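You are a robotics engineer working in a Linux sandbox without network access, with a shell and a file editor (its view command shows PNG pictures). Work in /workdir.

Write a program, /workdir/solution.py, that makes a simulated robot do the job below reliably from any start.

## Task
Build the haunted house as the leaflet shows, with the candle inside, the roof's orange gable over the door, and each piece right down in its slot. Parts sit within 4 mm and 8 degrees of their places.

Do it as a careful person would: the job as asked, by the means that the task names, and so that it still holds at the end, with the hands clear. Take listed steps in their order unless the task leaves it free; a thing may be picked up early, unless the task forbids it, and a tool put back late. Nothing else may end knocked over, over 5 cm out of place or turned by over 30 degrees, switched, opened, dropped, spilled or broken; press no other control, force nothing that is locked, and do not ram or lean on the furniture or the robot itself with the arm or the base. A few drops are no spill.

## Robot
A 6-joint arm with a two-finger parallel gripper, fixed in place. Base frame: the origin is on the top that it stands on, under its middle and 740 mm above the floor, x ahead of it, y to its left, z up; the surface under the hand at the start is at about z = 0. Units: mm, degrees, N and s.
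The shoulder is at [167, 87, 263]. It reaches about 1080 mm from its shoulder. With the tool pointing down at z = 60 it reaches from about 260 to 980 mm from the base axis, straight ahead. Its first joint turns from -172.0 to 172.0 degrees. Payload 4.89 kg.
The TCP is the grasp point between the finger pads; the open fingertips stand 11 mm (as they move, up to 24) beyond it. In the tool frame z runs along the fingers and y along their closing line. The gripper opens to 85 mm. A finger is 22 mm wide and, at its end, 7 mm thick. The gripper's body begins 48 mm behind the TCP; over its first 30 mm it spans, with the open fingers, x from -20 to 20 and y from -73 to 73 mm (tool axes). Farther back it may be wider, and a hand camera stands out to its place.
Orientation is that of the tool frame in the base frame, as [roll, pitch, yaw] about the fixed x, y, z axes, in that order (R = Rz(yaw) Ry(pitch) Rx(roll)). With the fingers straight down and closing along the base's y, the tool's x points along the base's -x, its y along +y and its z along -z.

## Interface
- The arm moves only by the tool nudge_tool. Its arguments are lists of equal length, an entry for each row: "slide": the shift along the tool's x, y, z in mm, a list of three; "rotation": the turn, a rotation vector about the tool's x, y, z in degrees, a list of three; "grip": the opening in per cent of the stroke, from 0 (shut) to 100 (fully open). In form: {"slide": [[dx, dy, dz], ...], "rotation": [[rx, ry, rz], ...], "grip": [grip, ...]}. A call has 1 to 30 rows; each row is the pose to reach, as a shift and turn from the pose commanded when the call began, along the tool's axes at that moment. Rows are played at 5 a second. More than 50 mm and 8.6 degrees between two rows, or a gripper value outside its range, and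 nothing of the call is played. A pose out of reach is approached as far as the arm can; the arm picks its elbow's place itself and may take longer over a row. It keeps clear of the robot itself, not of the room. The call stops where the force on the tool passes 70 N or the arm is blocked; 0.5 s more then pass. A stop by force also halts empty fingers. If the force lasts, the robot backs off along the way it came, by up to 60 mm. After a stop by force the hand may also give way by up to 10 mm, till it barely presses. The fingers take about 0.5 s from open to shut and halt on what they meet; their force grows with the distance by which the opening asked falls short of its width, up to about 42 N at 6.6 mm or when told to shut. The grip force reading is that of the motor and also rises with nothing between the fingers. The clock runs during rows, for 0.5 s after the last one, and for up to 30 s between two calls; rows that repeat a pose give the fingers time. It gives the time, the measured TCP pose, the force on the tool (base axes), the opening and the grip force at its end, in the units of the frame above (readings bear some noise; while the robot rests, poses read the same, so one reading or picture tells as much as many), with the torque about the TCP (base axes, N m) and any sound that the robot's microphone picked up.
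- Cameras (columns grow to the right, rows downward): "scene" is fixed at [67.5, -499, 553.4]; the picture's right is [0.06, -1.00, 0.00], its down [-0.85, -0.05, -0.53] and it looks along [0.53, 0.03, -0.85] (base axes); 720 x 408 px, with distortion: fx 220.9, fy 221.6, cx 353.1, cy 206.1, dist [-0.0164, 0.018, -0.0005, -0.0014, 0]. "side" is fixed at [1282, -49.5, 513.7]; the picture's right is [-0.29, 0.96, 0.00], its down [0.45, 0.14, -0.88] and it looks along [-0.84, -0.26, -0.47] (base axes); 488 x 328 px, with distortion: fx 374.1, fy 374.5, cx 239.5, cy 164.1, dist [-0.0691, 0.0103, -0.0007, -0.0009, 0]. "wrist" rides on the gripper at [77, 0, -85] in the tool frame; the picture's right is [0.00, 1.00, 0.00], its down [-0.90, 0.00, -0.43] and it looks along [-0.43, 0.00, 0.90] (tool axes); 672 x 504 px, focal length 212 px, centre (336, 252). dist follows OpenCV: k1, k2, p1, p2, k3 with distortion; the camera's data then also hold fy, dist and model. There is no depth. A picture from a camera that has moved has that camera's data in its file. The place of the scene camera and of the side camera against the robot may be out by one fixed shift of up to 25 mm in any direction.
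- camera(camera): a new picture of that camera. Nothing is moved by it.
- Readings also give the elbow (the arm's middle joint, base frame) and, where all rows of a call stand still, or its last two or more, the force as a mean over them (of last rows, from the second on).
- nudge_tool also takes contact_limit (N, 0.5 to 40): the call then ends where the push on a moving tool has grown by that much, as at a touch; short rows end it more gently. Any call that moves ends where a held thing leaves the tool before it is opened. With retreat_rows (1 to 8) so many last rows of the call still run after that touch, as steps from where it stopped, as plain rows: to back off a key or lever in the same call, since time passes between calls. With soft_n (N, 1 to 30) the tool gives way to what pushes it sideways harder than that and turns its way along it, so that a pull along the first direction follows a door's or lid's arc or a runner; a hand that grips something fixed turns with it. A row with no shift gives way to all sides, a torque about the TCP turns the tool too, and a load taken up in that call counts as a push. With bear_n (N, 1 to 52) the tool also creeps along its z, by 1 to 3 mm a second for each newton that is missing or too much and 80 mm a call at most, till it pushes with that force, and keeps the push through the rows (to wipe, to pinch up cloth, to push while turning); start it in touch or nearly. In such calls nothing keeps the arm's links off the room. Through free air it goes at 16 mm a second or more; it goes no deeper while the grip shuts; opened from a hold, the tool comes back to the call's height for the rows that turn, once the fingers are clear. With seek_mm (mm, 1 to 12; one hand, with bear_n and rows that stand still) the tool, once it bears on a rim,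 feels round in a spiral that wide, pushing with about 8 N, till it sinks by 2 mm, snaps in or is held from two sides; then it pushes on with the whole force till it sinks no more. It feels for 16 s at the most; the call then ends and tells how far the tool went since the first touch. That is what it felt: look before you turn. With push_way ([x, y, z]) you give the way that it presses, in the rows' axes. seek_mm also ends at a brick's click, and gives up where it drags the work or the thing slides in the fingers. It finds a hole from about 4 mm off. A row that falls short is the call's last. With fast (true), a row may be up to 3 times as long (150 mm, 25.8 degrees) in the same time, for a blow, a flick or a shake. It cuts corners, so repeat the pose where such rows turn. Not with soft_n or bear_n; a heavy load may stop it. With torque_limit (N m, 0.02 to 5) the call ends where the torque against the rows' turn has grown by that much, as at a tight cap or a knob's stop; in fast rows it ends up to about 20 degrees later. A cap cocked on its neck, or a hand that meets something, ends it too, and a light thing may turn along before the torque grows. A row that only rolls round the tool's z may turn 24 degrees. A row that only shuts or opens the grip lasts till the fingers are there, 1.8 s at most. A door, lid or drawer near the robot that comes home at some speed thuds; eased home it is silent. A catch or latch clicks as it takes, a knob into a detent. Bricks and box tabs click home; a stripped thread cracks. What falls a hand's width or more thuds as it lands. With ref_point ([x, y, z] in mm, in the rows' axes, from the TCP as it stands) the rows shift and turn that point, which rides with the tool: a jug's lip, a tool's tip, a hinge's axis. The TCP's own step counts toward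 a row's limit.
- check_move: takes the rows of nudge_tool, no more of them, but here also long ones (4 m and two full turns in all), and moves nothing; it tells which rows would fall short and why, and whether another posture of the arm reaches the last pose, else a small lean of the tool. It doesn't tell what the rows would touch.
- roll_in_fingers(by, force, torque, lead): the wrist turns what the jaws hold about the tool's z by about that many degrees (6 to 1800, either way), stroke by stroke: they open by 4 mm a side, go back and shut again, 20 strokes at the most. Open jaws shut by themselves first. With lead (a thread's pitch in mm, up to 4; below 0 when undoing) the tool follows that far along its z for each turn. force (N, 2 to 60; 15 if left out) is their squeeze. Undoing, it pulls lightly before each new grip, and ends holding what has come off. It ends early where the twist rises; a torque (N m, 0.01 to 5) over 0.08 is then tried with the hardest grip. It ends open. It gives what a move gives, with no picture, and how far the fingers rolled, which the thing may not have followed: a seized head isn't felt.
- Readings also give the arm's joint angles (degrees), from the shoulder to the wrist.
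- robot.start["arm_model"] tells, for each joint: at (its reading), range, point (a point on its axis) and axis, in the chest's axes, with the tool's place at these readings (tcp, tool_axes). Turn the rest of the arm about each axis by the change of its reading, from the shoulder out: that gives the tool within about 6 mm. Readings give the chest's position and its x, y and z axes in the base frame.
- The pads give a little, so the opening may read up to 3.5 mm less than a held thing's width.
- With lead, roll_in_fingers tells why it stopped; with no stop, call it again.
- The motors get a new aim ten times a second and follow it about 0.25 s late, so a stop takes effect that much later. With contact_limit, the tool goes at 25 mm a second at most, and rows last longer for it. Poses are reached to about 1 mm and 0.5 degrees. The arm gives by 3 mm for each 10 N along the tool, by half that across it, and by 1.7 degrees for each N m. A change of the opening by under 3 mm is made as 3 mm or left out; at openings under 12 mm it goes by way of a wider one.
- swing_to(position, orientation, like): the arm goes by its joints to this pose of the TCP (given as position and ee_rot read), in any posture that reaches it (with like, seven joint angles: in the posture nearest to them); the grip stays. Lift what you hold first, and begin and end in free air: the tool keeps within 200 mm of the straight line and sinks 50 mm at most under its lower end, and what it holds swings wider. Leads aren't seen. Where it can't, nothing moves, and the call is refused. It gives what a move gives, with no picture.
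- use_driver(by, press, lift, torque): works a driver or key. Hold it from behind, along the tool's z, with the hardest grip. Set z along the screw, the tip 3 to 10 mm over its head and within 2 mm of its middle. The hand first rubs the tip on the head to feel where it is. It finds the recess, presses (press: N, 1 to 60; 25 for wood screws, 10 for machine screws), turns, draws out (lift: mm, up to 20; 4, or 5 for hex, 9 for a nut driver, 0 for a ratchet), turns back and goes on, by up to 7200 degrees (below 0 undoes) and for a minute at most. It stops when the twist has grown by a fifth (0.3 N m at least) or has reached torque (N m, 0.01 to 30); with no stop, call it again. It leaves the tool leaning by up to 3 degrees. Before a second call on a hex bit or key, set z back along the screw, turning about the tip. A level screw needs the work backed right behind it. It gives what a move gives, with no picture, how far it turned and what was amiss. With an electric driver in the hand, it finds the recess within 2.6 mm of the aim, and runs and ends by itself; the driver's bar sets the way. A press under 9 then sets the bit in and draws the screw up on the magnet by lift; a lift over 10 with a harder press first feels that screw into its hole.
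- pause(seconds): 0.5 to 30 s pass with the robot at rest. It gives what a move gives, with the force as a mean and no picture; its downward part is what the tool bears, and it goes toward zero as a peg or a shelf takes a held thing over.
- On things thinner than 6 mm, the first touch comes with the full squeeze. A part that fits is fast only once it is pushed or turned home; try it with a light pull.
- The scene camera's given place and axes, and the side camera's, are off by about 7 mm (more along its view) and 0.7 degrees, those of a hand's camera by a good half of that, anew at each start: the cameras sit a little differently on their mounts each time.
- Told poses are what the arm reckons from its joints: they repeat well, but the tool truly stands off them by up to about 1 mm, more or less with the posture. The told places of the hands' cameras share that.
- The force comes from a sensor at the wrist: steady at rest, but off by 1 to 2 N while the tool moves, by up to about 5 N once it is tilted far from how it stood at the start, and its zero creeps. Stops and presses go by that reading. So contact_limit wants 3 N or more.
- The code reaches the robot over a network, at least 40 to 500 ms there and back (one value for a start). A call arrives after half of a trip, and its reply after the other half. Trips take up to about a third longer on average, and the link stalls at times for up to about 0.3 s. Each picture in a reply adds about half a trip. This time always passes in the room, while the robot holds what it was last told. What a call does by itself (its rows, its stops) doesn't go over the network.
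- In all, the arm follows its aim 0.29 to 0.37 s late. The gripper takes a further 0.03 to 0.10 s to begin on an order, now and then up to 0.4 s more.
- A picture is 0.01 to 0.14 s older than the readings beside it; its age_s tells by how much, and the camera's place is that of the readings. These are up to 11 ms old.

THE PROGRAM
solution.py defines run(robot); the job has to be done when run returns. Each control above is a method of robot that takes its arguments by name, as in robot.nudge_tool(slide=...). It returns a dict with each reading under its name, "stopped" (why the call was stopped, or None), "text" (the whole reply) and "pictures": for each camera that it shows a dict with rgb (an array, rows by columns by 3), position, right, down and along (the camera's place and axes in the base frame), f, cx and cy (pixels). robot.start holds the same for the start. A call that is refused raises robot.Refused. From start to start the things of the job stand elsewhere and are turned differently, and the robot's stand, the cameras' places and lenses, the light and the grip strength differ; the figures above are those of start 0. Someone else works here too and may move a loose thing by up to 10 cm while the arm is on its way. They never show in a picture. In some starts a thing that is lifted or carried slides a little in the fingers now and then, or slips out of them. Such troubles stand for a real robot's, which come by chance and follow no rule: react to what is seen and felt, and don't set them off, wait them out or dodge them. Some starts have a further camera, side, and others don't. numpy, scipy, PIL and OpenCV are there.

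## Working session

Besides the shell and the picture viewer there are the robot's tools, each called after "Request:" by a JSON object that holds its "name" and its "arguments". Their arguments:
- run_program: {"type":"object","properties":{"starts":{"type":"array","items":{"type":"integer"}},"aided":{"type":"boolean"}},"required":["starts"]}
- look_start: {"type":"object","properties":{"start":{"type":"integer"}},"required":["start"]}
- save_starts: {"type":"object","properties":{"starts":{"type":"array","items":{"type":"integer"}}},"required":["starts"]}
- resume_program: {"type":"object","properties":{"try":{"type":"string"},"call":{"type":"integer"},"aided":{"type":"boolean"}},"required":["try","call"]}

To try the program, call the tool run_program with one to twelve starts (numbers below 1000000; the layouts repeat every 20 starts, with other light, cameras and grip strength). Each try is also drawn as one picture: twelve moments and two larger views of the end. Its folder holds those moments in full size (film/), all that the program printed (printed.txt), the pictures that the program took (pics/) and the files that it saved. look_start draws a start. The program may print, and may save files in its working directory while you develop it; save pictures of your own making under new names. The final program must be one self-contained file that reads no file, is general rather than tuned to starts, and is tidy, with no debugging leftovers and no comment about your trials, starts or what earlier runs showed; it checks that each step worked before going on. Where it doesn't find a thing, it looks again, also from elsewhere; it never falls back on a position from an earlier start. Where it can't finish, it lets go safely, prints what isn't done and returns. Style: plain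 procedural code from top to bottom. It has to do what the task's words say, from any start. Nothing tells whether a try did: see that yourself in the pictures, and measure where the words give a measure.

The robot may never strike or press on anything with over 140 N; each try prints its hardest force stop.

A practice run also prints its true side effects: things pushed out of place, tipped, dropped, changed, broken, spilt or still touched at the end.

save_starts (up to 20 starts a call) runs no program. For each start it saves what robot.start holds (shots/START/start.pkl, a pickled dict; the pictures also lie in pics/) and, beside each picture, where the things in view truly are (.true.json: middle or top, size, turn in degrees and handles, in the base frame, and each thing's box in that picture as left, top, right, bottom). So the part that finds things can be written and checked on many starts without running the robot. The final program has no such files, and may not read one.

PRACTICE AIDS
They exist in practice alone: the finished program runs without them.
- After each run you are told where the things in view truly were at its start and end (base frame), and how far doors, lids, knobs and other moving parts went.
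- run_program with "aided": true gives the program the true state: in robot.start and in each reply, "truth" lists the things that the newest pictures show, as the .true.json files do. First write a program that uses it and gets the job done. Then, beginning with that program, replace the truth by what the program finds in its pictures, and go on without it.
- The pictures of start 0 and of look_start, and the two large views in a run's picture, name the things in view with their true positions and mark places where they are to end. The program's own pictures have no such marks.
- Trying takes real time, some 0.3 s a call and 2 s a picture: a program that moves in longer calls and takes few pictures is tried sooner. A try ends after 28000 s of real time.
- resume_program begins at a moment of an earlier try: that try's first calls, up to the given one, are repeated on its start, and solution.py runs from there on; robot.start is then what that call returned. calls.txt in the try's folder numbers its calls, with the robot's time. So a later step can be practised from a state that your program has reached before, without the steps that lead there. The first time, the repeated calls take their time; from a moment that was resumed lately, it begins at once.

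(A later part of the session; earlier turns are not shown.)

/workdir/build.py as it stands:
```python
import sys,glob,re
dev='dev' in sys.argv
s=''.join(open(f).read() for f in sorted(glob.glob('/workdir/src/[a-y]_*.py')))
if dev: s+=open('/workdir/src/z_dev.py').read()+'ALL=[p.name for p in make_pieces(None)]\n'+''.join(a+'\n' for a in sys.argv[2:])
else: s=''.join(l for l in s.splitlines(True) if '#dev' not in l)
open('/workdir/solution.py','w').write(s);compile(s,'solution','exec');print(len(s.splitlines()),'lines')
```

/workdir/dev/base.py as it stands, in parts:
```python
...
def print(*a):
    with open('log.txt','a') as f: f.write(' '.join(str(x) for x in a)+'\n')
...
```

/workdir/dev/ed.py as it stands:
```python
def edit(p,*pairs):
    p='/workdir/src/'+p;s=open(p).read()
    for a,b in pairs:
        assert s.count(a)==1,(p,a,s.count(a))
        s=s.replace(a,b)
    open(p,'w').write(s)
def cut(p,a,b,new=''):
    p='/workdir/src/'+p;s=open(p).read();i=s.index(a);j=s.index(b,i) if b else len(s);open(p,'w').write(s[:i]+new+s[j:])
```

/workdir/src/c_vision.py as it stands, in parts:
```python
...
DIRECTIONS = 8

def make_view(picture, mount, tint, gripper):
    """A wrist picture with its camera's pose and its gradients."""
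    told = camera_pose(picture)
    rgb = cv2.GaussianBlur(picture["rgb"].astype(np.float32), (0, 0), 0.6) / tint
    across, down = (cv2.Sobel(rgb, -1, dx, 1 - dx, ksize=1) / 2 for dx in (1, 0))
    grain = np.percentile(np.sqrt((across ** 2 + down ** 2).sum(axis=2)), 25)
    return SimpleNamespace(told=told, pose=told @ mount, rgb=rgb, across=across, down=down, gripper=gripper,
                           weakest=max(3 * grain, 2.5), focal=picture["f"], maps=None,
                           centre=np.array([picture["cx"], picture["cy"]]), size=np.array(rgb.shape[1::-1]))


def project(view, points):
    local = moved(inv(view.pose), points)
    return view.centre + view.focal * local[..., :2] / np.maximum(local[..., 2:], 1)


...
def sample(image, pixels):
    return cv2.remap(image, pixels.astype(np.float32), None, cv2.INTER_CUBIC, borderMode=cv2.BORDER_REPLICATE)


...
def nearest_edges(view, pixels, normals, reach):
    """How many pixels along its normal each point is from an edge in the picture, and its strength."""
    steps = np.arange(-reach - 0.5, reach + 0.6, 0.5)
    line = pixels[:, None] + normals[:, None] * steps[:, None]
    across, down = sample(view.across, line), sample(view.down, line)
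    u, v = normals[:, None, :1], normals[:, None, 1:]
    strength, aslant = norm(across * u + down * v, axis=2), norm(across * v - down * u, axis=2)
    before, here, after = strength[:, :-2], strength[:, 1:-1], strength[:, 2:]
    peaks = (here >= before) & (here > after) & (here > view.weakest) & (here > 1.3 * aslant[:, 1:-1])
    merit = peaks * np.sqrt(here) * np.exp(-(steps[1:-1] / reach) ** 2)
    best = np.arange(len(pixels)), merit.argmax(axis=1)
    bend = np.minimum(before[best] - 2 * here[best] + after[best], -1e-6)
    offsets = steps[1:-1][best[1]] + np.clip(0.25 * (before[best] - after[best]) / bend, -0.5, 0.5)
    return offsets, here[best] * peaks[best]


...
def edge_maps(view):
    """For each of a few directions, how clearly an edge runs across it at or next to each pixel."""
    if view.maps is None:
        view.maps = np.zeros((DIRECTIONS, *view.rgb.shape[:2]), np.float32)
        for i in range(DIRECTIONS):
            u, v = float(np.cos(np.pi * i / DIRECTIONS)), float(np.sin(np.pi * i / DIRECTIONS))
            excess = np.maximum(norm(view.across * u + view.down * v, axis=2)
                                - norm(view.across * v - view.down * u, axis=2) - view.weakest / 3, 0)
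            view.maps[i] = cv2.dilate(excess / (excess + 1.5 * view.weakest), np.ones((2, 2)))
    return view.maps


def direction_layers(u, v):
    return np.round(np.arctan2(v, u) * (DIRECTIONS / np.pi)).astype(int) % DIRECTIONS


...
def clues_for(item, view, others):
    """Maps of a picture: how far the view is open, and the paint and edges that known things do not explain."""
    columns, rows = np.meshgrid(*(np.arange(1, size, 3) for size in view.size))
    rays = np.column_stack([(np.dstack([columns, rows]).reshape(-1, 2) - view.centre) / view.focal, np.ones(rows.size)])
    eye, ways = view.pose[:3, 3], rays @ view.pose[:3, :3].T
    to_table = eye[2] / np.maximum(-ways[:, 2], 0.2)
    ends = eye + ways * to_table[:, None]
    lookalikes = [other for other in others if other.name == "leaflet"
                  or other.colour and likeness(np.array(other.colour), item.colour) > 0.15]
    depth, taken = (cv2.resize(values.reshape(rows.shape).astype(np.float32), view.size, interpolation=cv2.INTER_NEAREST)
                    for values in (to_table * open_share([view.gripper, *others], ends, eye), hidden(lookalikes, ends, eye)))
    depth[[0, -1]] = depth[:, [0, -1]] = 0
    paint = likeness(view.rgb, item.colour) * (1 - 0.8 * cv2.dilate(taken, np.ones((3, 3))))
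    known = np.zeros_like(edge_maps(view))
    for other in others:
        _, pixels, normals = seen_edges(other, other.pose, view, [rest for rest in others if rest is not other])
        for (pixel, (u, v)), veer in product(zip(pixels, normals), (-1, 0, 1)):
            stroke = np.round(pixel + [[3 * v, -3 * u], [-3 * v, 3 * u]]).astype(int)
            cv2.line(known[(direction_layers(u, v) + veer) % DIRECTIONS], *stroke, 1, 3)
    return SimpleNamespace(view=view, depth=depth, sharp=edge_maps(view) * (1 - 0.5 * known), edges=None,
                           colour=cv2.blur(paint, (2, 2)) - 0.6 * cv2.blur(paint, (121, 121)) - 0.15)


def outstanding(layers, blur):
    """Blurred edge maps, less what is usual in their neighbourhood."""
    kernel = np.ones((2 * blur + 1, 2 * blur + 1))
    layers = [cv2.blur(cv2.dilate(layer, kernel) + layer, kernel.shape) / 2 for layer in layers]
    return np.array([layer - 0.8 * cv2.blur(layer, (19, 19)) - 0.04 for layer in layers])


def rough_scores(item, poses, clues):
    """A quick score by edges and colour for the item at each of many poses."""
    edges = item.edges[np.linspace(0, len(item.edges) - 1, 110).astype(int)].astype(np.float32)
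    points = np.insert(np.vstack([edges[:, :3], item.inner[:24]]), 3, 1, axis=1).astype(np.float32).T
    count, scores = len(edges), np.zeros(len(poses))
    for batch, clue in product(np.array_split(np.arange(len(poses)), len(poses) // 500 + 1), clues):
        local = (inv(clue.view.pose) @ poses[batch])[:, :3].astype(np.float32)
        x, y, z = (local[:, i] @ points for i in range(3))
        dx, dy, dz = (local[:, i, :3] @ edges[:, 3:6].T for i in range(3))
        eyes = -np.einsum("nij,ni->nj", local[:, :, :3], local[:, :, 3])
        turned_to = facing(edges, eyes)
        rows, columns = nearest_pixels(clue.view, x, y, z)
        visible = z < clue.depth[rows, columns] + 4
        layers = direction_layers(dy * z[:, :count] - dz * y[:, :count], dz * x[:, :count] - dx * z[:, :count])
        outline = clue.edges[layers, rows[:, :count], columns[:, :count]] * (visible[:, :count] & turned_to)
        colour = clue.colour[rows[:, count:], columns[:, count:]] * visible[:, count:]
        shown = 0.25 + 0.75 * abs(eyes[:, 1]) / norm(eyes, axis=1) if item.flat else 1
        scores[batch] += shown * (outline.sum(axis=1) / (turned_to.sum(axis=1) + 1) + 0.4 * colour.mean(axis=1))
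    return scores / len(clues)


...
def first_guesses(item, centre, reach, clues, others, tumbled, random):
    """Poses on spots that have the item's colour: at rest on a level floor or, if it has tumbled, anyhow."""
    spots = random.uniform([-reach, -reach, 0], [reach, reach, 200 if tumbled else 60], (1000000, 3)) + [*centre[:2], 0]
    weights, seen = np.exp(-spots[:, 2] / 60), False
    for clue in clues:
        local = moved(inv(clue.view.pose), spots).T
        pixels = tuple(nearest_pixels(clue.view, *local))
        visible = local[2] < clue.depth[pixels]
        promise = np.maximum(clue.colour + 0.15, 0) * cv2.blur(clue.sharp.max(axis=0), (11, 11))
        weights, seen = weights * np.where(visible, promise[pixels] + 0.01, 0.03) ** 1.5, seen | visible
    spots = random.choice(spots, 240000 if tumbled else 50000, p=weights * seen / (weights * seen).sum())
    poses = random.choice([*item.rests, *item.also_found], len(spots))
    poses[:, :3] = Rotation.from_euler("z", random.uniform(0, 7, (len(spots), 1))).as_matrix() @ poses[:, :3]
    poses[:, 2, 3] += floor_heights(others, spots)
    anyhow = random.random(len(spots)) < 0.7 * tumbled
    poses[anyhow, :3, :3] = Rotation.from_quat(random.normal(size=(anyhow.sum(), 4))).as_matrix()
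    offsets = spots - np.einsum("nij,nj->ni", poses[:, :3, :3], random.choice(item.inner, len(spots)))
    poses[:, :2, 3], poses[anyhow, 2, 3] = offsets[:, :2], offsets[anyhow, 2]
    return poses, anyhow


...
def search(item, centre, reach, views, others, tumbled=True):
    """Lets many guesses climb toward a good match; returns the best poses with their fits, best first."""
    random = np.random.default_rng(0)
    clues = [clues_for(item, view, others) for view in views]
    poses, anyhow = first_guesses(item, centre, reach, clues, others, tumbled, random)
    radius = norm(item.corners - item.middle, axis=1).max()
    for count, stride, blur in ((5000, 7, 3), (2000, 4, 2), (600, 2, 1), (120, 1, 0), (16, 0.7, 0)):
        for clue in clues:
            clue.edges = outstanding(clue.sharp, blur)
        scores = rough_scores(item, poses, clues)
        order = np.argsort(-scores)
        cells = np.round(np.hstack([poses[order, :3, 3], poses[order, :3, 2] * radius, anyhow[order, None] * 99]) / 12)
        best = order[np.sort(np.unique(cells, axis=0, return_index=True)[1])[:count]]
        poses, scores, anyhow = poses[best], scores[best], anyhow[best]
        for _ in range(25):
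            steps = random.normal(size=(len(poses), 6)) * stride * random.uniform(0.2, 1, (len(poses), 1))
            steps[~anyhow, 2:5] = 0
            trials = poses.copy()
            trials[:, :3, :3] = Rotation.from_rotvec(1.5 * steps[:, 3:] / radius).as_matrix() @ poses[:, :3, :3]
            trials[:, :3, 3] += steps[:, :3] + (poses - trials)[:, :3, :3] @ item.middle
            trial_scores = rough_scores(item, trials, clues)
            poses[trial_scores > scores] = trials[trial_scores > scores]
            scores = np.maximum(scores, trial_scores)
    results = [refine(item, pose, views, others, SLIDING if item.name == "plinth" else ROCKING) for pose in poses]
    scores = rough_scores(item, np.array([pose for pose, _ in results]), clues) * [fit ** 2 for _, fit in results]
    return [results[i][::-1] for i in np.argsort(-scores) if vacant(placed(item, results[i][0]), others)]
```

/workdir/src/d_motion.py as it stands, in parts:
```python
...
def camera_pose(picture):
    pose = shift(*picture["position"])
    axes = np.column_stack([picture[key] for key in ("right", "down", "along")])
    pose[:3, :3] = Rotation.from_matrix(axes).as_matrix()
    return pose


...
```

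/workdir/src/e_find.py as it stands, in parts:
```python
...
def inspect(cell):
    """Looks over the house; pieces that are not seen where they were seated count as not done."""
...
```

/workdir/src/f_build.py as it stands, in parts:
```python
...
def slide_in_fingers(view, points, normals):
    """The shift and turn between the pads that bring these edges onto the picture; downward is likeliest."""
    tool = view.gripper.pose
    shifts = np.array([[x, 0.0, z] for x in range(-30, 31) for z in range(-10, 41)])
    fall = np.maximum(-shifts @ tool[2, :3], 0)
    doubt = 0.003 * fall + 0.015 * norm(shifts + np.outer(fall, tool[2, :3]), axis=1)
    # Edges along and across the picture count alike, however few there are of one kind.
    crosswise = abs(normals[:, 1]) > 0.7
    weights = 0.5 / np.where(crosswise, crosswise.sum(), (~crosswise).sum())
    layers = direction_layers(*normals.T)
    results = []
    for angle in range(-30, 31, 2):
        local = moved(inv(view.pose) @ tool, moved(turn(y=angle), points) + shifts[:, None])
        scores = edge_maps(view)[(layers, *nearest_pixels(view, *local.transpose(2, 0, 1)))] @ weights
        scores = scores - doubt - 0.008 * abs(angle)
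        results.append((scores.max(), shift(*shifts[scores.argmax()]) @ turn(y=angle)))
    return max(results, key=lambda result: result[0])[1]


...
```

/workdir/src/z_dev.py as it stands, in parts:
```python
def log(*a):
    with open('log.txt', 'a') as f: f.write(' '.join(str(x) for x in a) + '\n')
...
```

```bash
cd /workdir; for r in 101 103; do echo == $r; grep -v "short:\|update\|  shut\|gripped ok\|inspect.*True\|FINAL\|  slide" runs/028_start$r/log.txt | grep -v "confirm.* \(board\|plinth\|roof\) (" | sed 's/ ([-0-9. |]*) F=.*//' | cut -c1-150 | awk '/^  gap/{printf "%s ",$2; next} {print}' | grep -v "measured ok\|^[A-Z ]*$" ; done | head -150
```

```text
== 101
plinth search [0.78, 0.25, 0.28]
calib 6 [ 0.9 -2.  -0.3] [-0.02  0.01 -0.37] 0.88 err [0.2 0.4 0. ] yaw 0.0 tilt 0/0
tint [1.0421631 1.0045093 0.9492267]
board 0.66 (-0.1 0.1 0.0 | 0.0 0.0 -0.0)
survey candle [0.67, 0.66, 0.31, 0.32] err [ 0.1  0.6 -0. ] yaw 54.9 tilt 0/0
survey roof [0.76, 0.76, 0.36, 0.3] err [-0.1  0.3 -0.3] yaw 0.1 tilt 0/0
survey chimney [0.65, 0.37, 0.23, 0.22] err [-0.2  0.2  0.1] yaw 0.3 tilt 1/0
  confirm candle fit 0.76 paint 0.83 loose (0.3 0.7 -0.9 | 0.9 1.5 -125.1) err [-0.2  0.6 -0.9] yaw -70.3 tilt 2/0
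  plan candle tested 4 2 [(12, 9, 2, 'seat', 'w36', 'lean 2 0', 'room 8.0 5.5')]
  hover candle 0.79 (0.0 -0.0 -0.0 | -0.0 0.0 0.0)
  FAKE slide 12.6
  over seat SLID d=[-0.  -0.2 11.6] tilt 0/2 w=34.8
-0.1 CANDLE
  plan door wall tested 4 2 [(20, 0, 0, 'seat', 'w5', 'lean 0 0', 'room 8.0 8.0')]
  FAKE slide 7.2
  over seat SLID d=[ 0.4 -0.3  8. ] tilt 0/0 w=4.8
  measured SLID d=[ 0.4 -0.3  8. ] tilt 0/0 w=4.8
7.3 7.2 7.4   felt ok d=[0.6 0.3 0.4] tilt 0/0 w=4.8
  over seat ok d=[ 0.4 -0.   0.2] tilt 0/0 w=4.8
-0.1 DOOR WALL
  plan window wall tested 4 2 [(22, 0, 0, 'seat', 'w5', 'lean 0 0', 'room 8.0 8.0')]
  over seat ok d=[-0.3  0.2  0.3] tilt 0/0 w=4.8
-0.2 WINDOW WALL
  plan right wall tested 4 2 [(48, 0, 0, 'seat', 'w5', 'lean 0 0', 'room 8.0 8.0')]
  FAKE slide 11.1
  over seat SLID d=[ 0.3  0.1 10.8] tilt 0/0 w=4.8
  measured SLID d=[ 0.3  0.1 10.8] tilt 0/0 w=4.8
11.0 11.0 10.7   felt ok d=[ 0.2 -0.3  0. ] tilt 0/0 w=4.8
  over seat ok d=[0.4 0.1 0. ] tilt 0/0 w=4.8
0.3 RIGHT WALL
  plan left wall tested 4 2 [(54, 0, 0, 'seat', 'w5', 'lean 0 0', 'room 8.0 8.0')]
  over seat ok d=[-0.4 -0.5 -0. ] tilt 0/0 w=4.8
0.3 LEFT WALL
  confirm roof fit 0.74 paint 0.79 loose (-0.0 -0.1 0.1 | -0.0 -0.0 -0.1) err [-0.1  0.4 -0.2] yaw -0.0 tilt 0/0
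   gable -1.0 101.5639 51.091057 24.00758
  plan roof tested 4 2 [(41, 7, 0, 'seat', 'w18', 'lean 0 0', 'room 8.0 8.0')]
  hover roof 0.74 (-0.2 -0.7 -0.0 | -0.0 -0.0 -0.0)
  over seat ok d=[-0.3 -0.4 -0.7] tilt 0/0 w=18.0
0.2 ROOF
   gable -1.0 130.75023 58.69761 22.60699
  plan bat tested 4 2 [(20, 0, 0, 'seat', 'w5', 'lean 0 0', 'room 8.0 8.0')]
  FAKE slide 13.6
  over seat SLID d=[-0.3 -0.1 13.7] tilt 0/0 w=4.8
  measured SLID d=[-0.3 -0.1 13.7] tilt 0/0 w=4.8
13.6 13.5 13.9   felt ok d=[ 0.1 -0.   0.5] tilt 0/0 w=4.8
  over seat ok d=[-0.3 -0.3  0.3] tilt 0/0 w=4.8
-0.4 BAT
  confirm chimney fit 0.79 paint 0.55 loose (-0.7 -0.2 -0.9 | -0.3 0.3 0.6) err [ 0.2  0.7 -0.8] yaw 1.0 tilt 1/0
  plan chimney tested 4 2 [(38, 3, 0, 'seat', 'w24', 'lean 1 0', 'room 8.0 8.0')]
  hover chimney 0.75 (-0.0 0.0 0.0 | 0.0 0.0 0.0)
  over seat ok d=[ 0.2  0.  -0.3] tilt 0/2 w=24.8
0.1 CHIMNEY
  plan trunk tested 4 2 [(20, 0, 0, 'seat', 'w5', 'lean 0 0', 'room 8.0 8.0')]
  over seat ok d=[0.3 0.2 0. ] tilt 0/0 w=4.8
0.1 TRUNK
  plan crown tested 4 2 [(24, 0, 0, 'seat', 'w5', 'lean 0 0', 'room 8.0 8.0')]
  FAKE slide 10.3
  over seat SLID d=[-0.   0.2  9.8] tilt 0/0 w=4.8
  measured SLID d=[-0.   0.2  9.8] tilt 0/0 w=4.8
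10.2 9.4 8.7   felt ok d=[-0.5 -0.5  0. ] tilt 0/0 w=4.8
  over seat ok d=[-0.4 -0.6  0.3] tilt 0/0 w=4.8
-0.1 CROWN
  plan gravestone tested 4 2 [(20, 0, 0, 'seat', 'w5', 'lean 0 0', 'room 8.0 6.2')]
  FAKE slide 5.4
  over seat SLID d=[-0.  -0.3  5.7] tilt 0/0 w=5.2
  measured SLID d=[-0.  -0.3  5.7] tilt 0/0 w=5.2
5.1 5.0 5.2   felt ok d=[ 0.3  0.4 -0.3] tilt 0/0 w=5.2
  over seat ok d=[ 0.4 -0.1  0.2] tilt 0/0 w=5.2
-0.5 GRAVESTONE
  plan ghost tested 179 8 [(22, 2, 4, 'holder', 'w5', 'lean 10 10', 'room 8.0 8.0'), (4, 0, 0, 'seat', 'w5', 'lean 0 0', 'room 8.0 3.5')]
  FAKE slide 7.9
  over seat SLID d=[-1.5 -0.3  7.8] tilt 0/0 w=4.8
  measured SLID d=[-1.5 -0.3  7.8] tilt 0/0 w=4.8
7.4 7.1 7.2   felt ok d=[ 0.4  0.1 -0.2] tilt 0/1 w=4.8
  over seat ok d=[-0.7  0.4  0.3] tilt 0/0 w=4.8
-0.1 GHOST
  plan ghost tested 40 2 [(22, 0, 0, 'seat', 'w5', 'lean 0 0', 'room 8.0 3.5')]
  over seat ok d=[-0.3  0.   0.6] tilt 0/0 w=5.2
-0.2 GHOST
  plan right fence tested 48 2 [(20, 214, 1, 'seat', 'w60', 'lean 15 15', 'room 7.5 8.0')]
  over seat ok d=[ 0.3 -0.4 -0.2] tilt 0/0 w=60.0
  measured SLID d=[-0.7 -0.4 -2.2] tilt 0/0 w=60.0
-1.9 RIGHT FENCE
  plan left fence tested 26 2 [(22, 215, 0, 'seat', 'w60', 'lean 15 15', 'room 8.0 8.0')]
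  FAKE slide 5.3
  over seat SLID d=[ 1.  -0.2  5.7] tilt 0/0 w=60.0
0.0 LEFT FENCE
== 103
plinth search [0.74, 0.31, 0.29]
calib 6 [-0.2  2.1 -3.5] [ 0.1  0.3 -0.1] 0.88 err [ 0.1 -0.2  0. ] yaw 0.1 tilt 0/0
tint [1.0147549  1.0091913  0.97180986]
board 0.69 (0.1 0.1 0.0 | 0.0 0.0 0.0)
survey candle [0.67, 0.66, 0.32, 0.3] err [-0.2  0.   0. ] yaw -49.1 tilt 0/0
survey roof [0.69, 0.69, 0.29, 0.29] err [ 0.  -0.5 -0.2] yaw -179.7 tilt 0/0
survey chimney [0.64, 0.37, 0.36, 0.27] err [-0.6 -0.  -0.4] yaw -89.7 tilt 0/0
  confirm candle fit 0.76 paint 0.77 loose (-0.1 0.5 0.5 | 0.9 -0.7 22.4) err [ 0.  -0.2  0.6] yaw -26.7 tilt 1/0
  plan candle tested 4 2 [(12, 21, 0, 'seat', 'w36', 'lean 1 0', 'room 6.5 5.5')]
  hover candle 0.76 (0.3 -0.3 -0.0 | 0.0 0.0 0.0)
  FAKE slide 11.1
  over seat SLID d=[ 0.7  0.1 11.7] tilt 0/1 w=35.3
1.7 1.6 CANDLE
  plan door wall tested 4 2 [(20, 0, 0, 'seat', 'w5', 'lean 0 0', 'room 8.0 8.0')]
  FAKE slide 6.9
  over seat SLID d=[ 0.3 -0.1  7.4] tilt 0/0 w=4.9
  measured SLID d=[ 0.3 -0.1  7.4] tilt 0/0 w=4.9
6.8 6.8 7.1   felt ok d=[ 0.6 -0.3  0.5] tilt 0/0 w=4.9
  over seat ok d=[-0.1 -0.5  0.2] tilt 0/0 w=4.9
-0.4 DOOR WALL
  plan window wall tested 4 2 [(22, 0, 0, 'seat', 'w5', 'lean 0 0', 'room 8.0 8.0')]
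   stopped F=[0.3, 0.0, -0.5] w=0.0 g=34 STOP stopped in row 6: the held thing left the tool; the commanded pose is now the measured one
SETBACK the window wall slipped out of the fingers
  search window wall 34 [ 640. -403.    0.] [0.8, 0.8, 0.8, 0.8]
  confirm window wall fit 0.73 paint 0.81 loose (-0.2 0.3 0.7 | 0.0 0.0 -0.2) err [-0.5 -0.  -0.3] yaw 179.9 tilt 44/44
  plan window wall tested 108 2 [(22, 787, 0, 'seat', 'w5', 'lean 45 12', 'room 8.0 8.0')]
  hover window wall 0.77 (0.3 -0.2 -0.2 | 0.0 0.0 0.0)
  over seat ok d=[-0.6 -0.2 -0.8] tilt 0/0 w=4.9
0.0 WINDOW WALL
  plan right wall tested 4 2 [(48, 0, 0, 'seat', 'w5', 'lean 0 0', 'room 8.0 8.0')]
  FAKE slide 11.4
   stopped F=[0.3, 0.5, -0.7] w=0.0 g=34 STOP stopped in row 5: the held thing left the tool; the commanded pose is now the measured one
SETBACK the right wall slipped out of the fingers
  search right wall 50 [ 654. -354.    0.] [0.73, 0.73, 0.73, 0.73]
  confirm right wall fit 0.71 paint 0.67 loose (-0.2 0.0 -0.0 | -0.4 -0.1 -0.3) err [ 0.3 -0.3 -0.1] yaw -179.5 tilt 90/90
  plan right wall tested 2039 17 [(48, 735, 24, 'table', 'w77', 'lean 1 0', 'room 2.8 4.0'), (24, 977, 17, 'table', 'w77', 'lean 57 33', 'room 4.0 5.5
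  hover right wall 0.75 (-0.0 -0.0 0.5 | 0.0 0.0 -0.0)
  over seat ok d=[-0.  -0.1  0.5] tilt 90/90 w=78.0
0.6 RIGHT WALL
  confirm right wall fit 0.80 paint 0.74 loose (0.1 0.4 -0.5 | 0.3 0.2 0.0) err [-0.2 -0.3 -0.1] yaw 179.8 tilt 90/90
  plan right wall tested 907 14 [(48, 977, 17, 'table', 'w77', 'lean 57 33', 'room 4.3 5.5'), (17, 68, 2, 'holder', 'w5', 'lean 70 20', 'room 8.0 5.9'
  hover right wall 0.87 (0.2 0.0 0.3 | -0.0 -0.0 0.0)
   stopped F=[-2.5, -0.3, 0.2] w=65.1 g=0 STOP stopped in row 6: the held thing left the tool; the commanded pose is now the measured one
SETBACK the right wall slipped out of the fingers
  search right wall 65 [460. -76.   0.] [0.75, 0.75, 0.75, 0.75]
  confirm right wall fit 0.78 paint 0.72 loose (0.2 -0.0 -0.2 | 0.3 0.0 0.1) err [-0.1  0.5 -0.2] yaw -179.6 tilt 92/90
  plan right wall tested 955 15 [(48, 971, 41, 'table', 'w77', 'lean 30 60', 'room 3.1 5.5'), (41, 6, 2, 'holder', 'w5', 'lean 60 30', 'room 7.5 7.5')
  hover right wall 0.76 (0.3 -0.0 0.4 | 0.0 0.0 0.0)
  over seat ok d=[ 0.9 -0.5 -0.3] tilt 90/90 w=78.0
-0.6 RIGHT WALL
  confirm right wall fit 0.84 paint 0.52 loose (-1.0 0.8 -0.3 | 1.1 0.2 0.0) err [-0.3  0.3  0.3] yaw 60.0 tilt 90/90
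  plan right wall tested 69 4 [(48, 6, 2, 'holder', 'w5', 'lean 60 30', 'room 7.5 7.5'), (2, 0, 0, 'seat', 'w5', 'lean 0 0', 'room 8.0 8.0')]
  hover right wall 0.91 (0.0 -0.1 -1.1 | -0.0 0.0 -0.0)
  over seat ok d=[ 0.9 -0.4  0. ] tilt 0/0 w=4.9
11.0 -0.6 RIGHT WALL
  plan right wall tested 13 2 [(48, 1, 0, 'seat', 'w5', 'lean 0 0', 'room 8.0 8.0')]
  over seat ok d=[-0.   0.4 -0.2] tilt 0/0 w=4.9
0.1 RIGHT WALL
  plan left wall tested 4 2 [(54, 0, 0, 'seat', 'w5', 'lean 0 0', 'room 8.0 8.0')]
  over seat ok d=[-0.9 -0.1  0. ] tilt 0/0 w=4.9
0.4 LEFT WALL
```

```bash
cd /workdir && python build.py dev && cat > dev/sum.sh <<'E'
#!/bin/bash
grep -v "short:\|update\|  shut\|gripped ok\|inspect.*True\|FINAL\|  slide\|measured ok\|over seat ok\|^[A-Z ]*$\|gable" /workdir/runs/$1*/log.txt | sed 's/ ([-0-9. |]*) F=.*//; s/ ([-0-9. |]*) err/ err/; s/  */ /g' | cut -c1-${2:-150} | awk '/^ gap/{printf "%s ",$2; next} {print}'
E
chmod +x dev/sum.sh
```

```text
1591 lines
```

Request:
{"name": "run_program", "arguments": {"starts": [105,109,111,115,122,124,132,137], "aided": true}}

```text
start 105: the simulator could not run this start; take another

start 109: the simulator could not run this start; take another

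start 111: the simulator could not run this start; take another

start 115: the simulator could not run this start; take another

start 122: the simulator could not run this start; take another

start 124: the simulator could not run this start; take another

start 132: the simulator could not run this start; take another

start 137: the simulator could not run this start; take another
```

```bash
cd /workdir && df -h /workdir /tmp | cat; du -sh runs; ls runs | tail -10; ls -la runs/029* 2>/dev/null | head -30; free -m; python -c "import ast;ast.parse(open('solution.py').read());print('parses')"; ps aux --sort=-%mem | head -5
```

```text
Filesystem      Size  Used Avail Use% Mounted on
/dev/vda        252G  3.6G   78G   5% /
/dev/vda        252G  3.6G   78G   5% /
2.1G	runs
028_start101
028_start103
029_start105
029_start109
029_start111
029_start115
029_start122
029_start124
029_start132
029_start137
runs/029_start105:
total 160
drwxr-xr-x  4 agent agent  4096 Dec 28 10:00 .
drwxr-xr-x 66 agent agent  4096 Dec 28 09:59 ..
drwxr-xr-x  2 agent agent  4096 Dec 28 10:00 .link
-rw-r--r--  1 agent agent   355 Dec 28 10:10 log.txt
drwxr-xr-x  2 agent agent  4096 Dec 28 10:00 pics
-rw-r--r--  1 agent agent     0 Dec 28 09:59 printed.txt
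-rw-r--r--  1 agent agent 85244 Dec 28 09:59 solution.py
-rw-r--r--  1 agent agent 56402 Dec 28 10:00 views.jsonl

runs/029_start109:
total 164
drwxr-xr-x  4 agent agent  4096 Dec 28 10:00 .
drwxr-xr-x 66 agent agent  4096 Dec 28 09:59 ..
drwxr-xr-x  2 agent agent  4096 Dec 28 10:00 .link
-rw-r--r--  1 agent agent   352 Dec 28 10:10 log.txt
drwxr-xr-x  2 agent agent  4096 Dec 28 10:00 pics
-rw-r--r--  1 agent agent     0 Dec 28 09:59 printed.txt
-rw-r--r--  1 agent agent 85244 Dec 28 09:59 solution.py
-rw-r--r--  1 agent agent 57629 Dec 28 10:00 views.jsonl

runs/029_start111:
total 160
drwxr-xr-x  4 agent agent  4096 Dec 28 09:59 .
drwxr-xr-x 66 agent agent  4096 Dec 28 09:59 ..
drwxr-xr-x  2 agent agent  4096 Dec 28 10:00 .link
-rw-r--r--  1 agent agent   356 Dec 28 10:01 log.txt
drwxr-xr-x  2 agent agent  4096 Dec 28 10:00 pics
-rw-r--r--  1 agent agent     0 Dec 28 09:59 printed.txt
               total        used        free      shared  buff/cache   available
Mem:            3984         325        3705          13         154        3659
Swap:              0           0           0
parses
USER       PID %CPU %MEM    VSZ   RSS TTY      STAT START   TIME COMMAND
root         1  0.4  0.3  66180 13744 ?        S<Ll 00:22   2:25 /process_api --firecracker-init --addr 0.0.0.0:2024 --max-ws-buffer-size 32768 --block-local-connections --log-vsock-port 5002 --control-vsock-port 5001 --listen-vsock-port 2024 --tcp-readiness-only --auth-required
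agent    10791  0.0  0.1   7112  4228 ?        R    10:11   0:00 ps aux --sort=-%mem
agent      446  0.0  0.0   6020  3460 ?        Ss   00:22   0:00 bash /dev/fd/3
```

```bash
cd /workdir && cp -r src dev/src_v5 && rm -rf runs/029* && cat > /tmp/e.py <<'E'
exec(open('/workdir/dev/ed.py').read())
cut('c_vision.py','def make_view(','def project(','''def gradients(rgb):
    return [cv2.Sobel(rgb, -1, dx, 1 - dx, ksize=1) / 2 for dx in (1, 0)]


def make_view(picture, mount, tint, gripper):
    """A wrist picture with its camera's pose and the weakest edge that stands out from its grain."""
    told = camera_pose(picture)
    rgb = cv2.GaussianBlur(picture["rgb"].astype(np.float32), (0, 0), 0.6) / tint
    grain = np.percentile(norm(np.dstack(gradients(rgb)), axis=2), 25)
    return SimpleNamespace(told=told, pose=told @ mount, rgb=rgb, gripper=gripper, weakest=max(3 * grain, 2.5),
                           focal=picture["f"], centre=np.array([picture["cx"], picture["cy"]]),
                           size=np.array(rgb.shape[1::-1]))


''')
edit('c_vision.py',
('''    across, down = sample(view.across, line), sample(view.down, line)
''','''    across, down = ((sample(view.rgb, line + step) - sample(view.rgb, line - step)) / 2 for step in np.eye(2))
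'''),
('''    if view.maps is None:
        view.maps = np.zeros((DIRECTIONS, *view.rgb.shape[:2]), np.float32)
        for i in range(DIRECTIONS):
            u, v = float(np.cos(np.pi * i / DIRECTIONS)), float(np.sin(np.pi * i / DIRECTIONS))
            excess = np.maximum(norm(view.across * u + view.down * v, axis=2)
                                - norm(view.across * v - view.down * u, axis=2) - view.weakest / 3, 0)
            view.maps[i] = cv2.dilate(excess / (excess + 1.5 * view.weakest), np.ones((2, 2)))
    return view.maps
''','''    across, down = gradients(view.rgb)
    maps = np.zeros((DIRECTIONS, *view.rgb.shape[:2]), np.float32)
    for i in range(DIRECTIONS):
        u, v = float(np.cos(np.pi * i / DIRECTIONS)), float(np.sin(np.pi * i / DIRECTIONS))
        excess = np.maximum(norm(across * u + down * v, axis=2) - norm(across * v - down * u, axis=2) - view.weakest / 3, 0)
        maps[i] = cv2.dilate(excess / (excess + 1.5 * view.weakest), np.ones((2, 2)))
    return maps
'''),
('''    known = np.zeros_like(edge_maps(view))
''','''    known = np.ones((DIRECTIONS, *depth.shape), np.uint8)
'''),
('*stroke, 1, 3)','*stroke, 2, 3)'),
('''    return SimpleNamespace(view=view, depth=depth, sharp=edge_maps(view) * (1 - 0.5 * known), edges=None,
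                           colour=cv2.blur(paint, (2, 2)) - 0.6 * cv2.blur(paint, (121, 121)) - 0.15)
''','''    sharp = edge_maps(view) / known
    colour = cv2.blur(paint, (2, 2)) - 0.6 * cv2.blur(paint, (121, 121))
    return SimpleNamespace(view=view, depth=depth, sharp=np.uint8(255 * sharp), edges=None, colour=colour - 0.15,
                           promise=np.maximum(colour, 0) * cv2.blur(sharp.max(axis=0), (11, 11)))
'''),
('''    layers = [cv2.blur(cv2.dilate(layer, kernel) + layer, kernel.shape) / 2 for layer in layers]
    return np.array([layer - 0.8 * cv2.blur(layer, (19, 19)) - 0.04 for layer in layers])
''','''    layers = (cv2.blur(np.float32(layer) + cv2.dilate(layer, kernel), kernel.shape) / 510 for layer in layers)
    return np.array([np.float16(layer - 0.8 * cv2.blur(layer, (19, 19)) - 0.04) for layer in layers])
'''),
('''        outline = clue.edges[layers, rows[:, :count], columns[:, :count]] * (visible[:, :count] & turned_to)
''','''        outline = np.float32(clue.edges[layers, rows[:, :count], columns[:, :count]]) * (visible[:, :count] & turned_to)
'''),
('(1000000, 3))','(100000, 3))'),
('''        promise = np.maximum(clue.colour + 0.15, 0) * cv2.blur(clue.sharp.max(axis=0), (11, 11))
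''',''),
('np.where(visible, promise[pixels]','np.where(visible, clue.promise[pixels]'),
('240000 if tumbled else 50000','24000 if tumbled else 5000'),
('''    return poses, anyhow
''','''    return np.float32(poses), anyhow
'''),
('''    poses, anyhow = first_guesses(item, centre, reach, clues, others, tumbled, random)
''','''    poses, anyhow = map(np.concatenate, zip(*(first_guesses(item, centre, reach, clues, others, tumbled, random)
                                              for _ in range(10))))
'''),
('''        poses, scores, anyhow = poses[best], scores[best], anyhow[best]
''','''        poses, scores, anyhow = np.float64(poses[best]), scores[best], anyhow[best]
'''),
)
edit('f_build.py',
('''    layers = direction_layers(*normals.T)
    results = []
''','''    maps, layers, results = edge_maps(view), direction_layers(*normals.T), []
'''),('scores = edge_maps(view)[(','scores = maps[('))
E
python /tmp/e.py; export OMP_NUM_THREADS=1 OPENBLAS_NUM_THREADS=1; python dev/mem.py
```

```text
import 92 MB peak 92 now 0.3 s
cell 132 MB peak 132 now 1.7 s
views 205 MB peak 186 now 2.0 s
survey 286 MB peak 209 now 10.4 s
[np.float64(0.67), np.float64(0.65), np.float64(0.67)]
search 295 MB peak 209 now 19.1 s
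[np.float64(0.68), np.float64(0.66), np.float64(0.69)]
```

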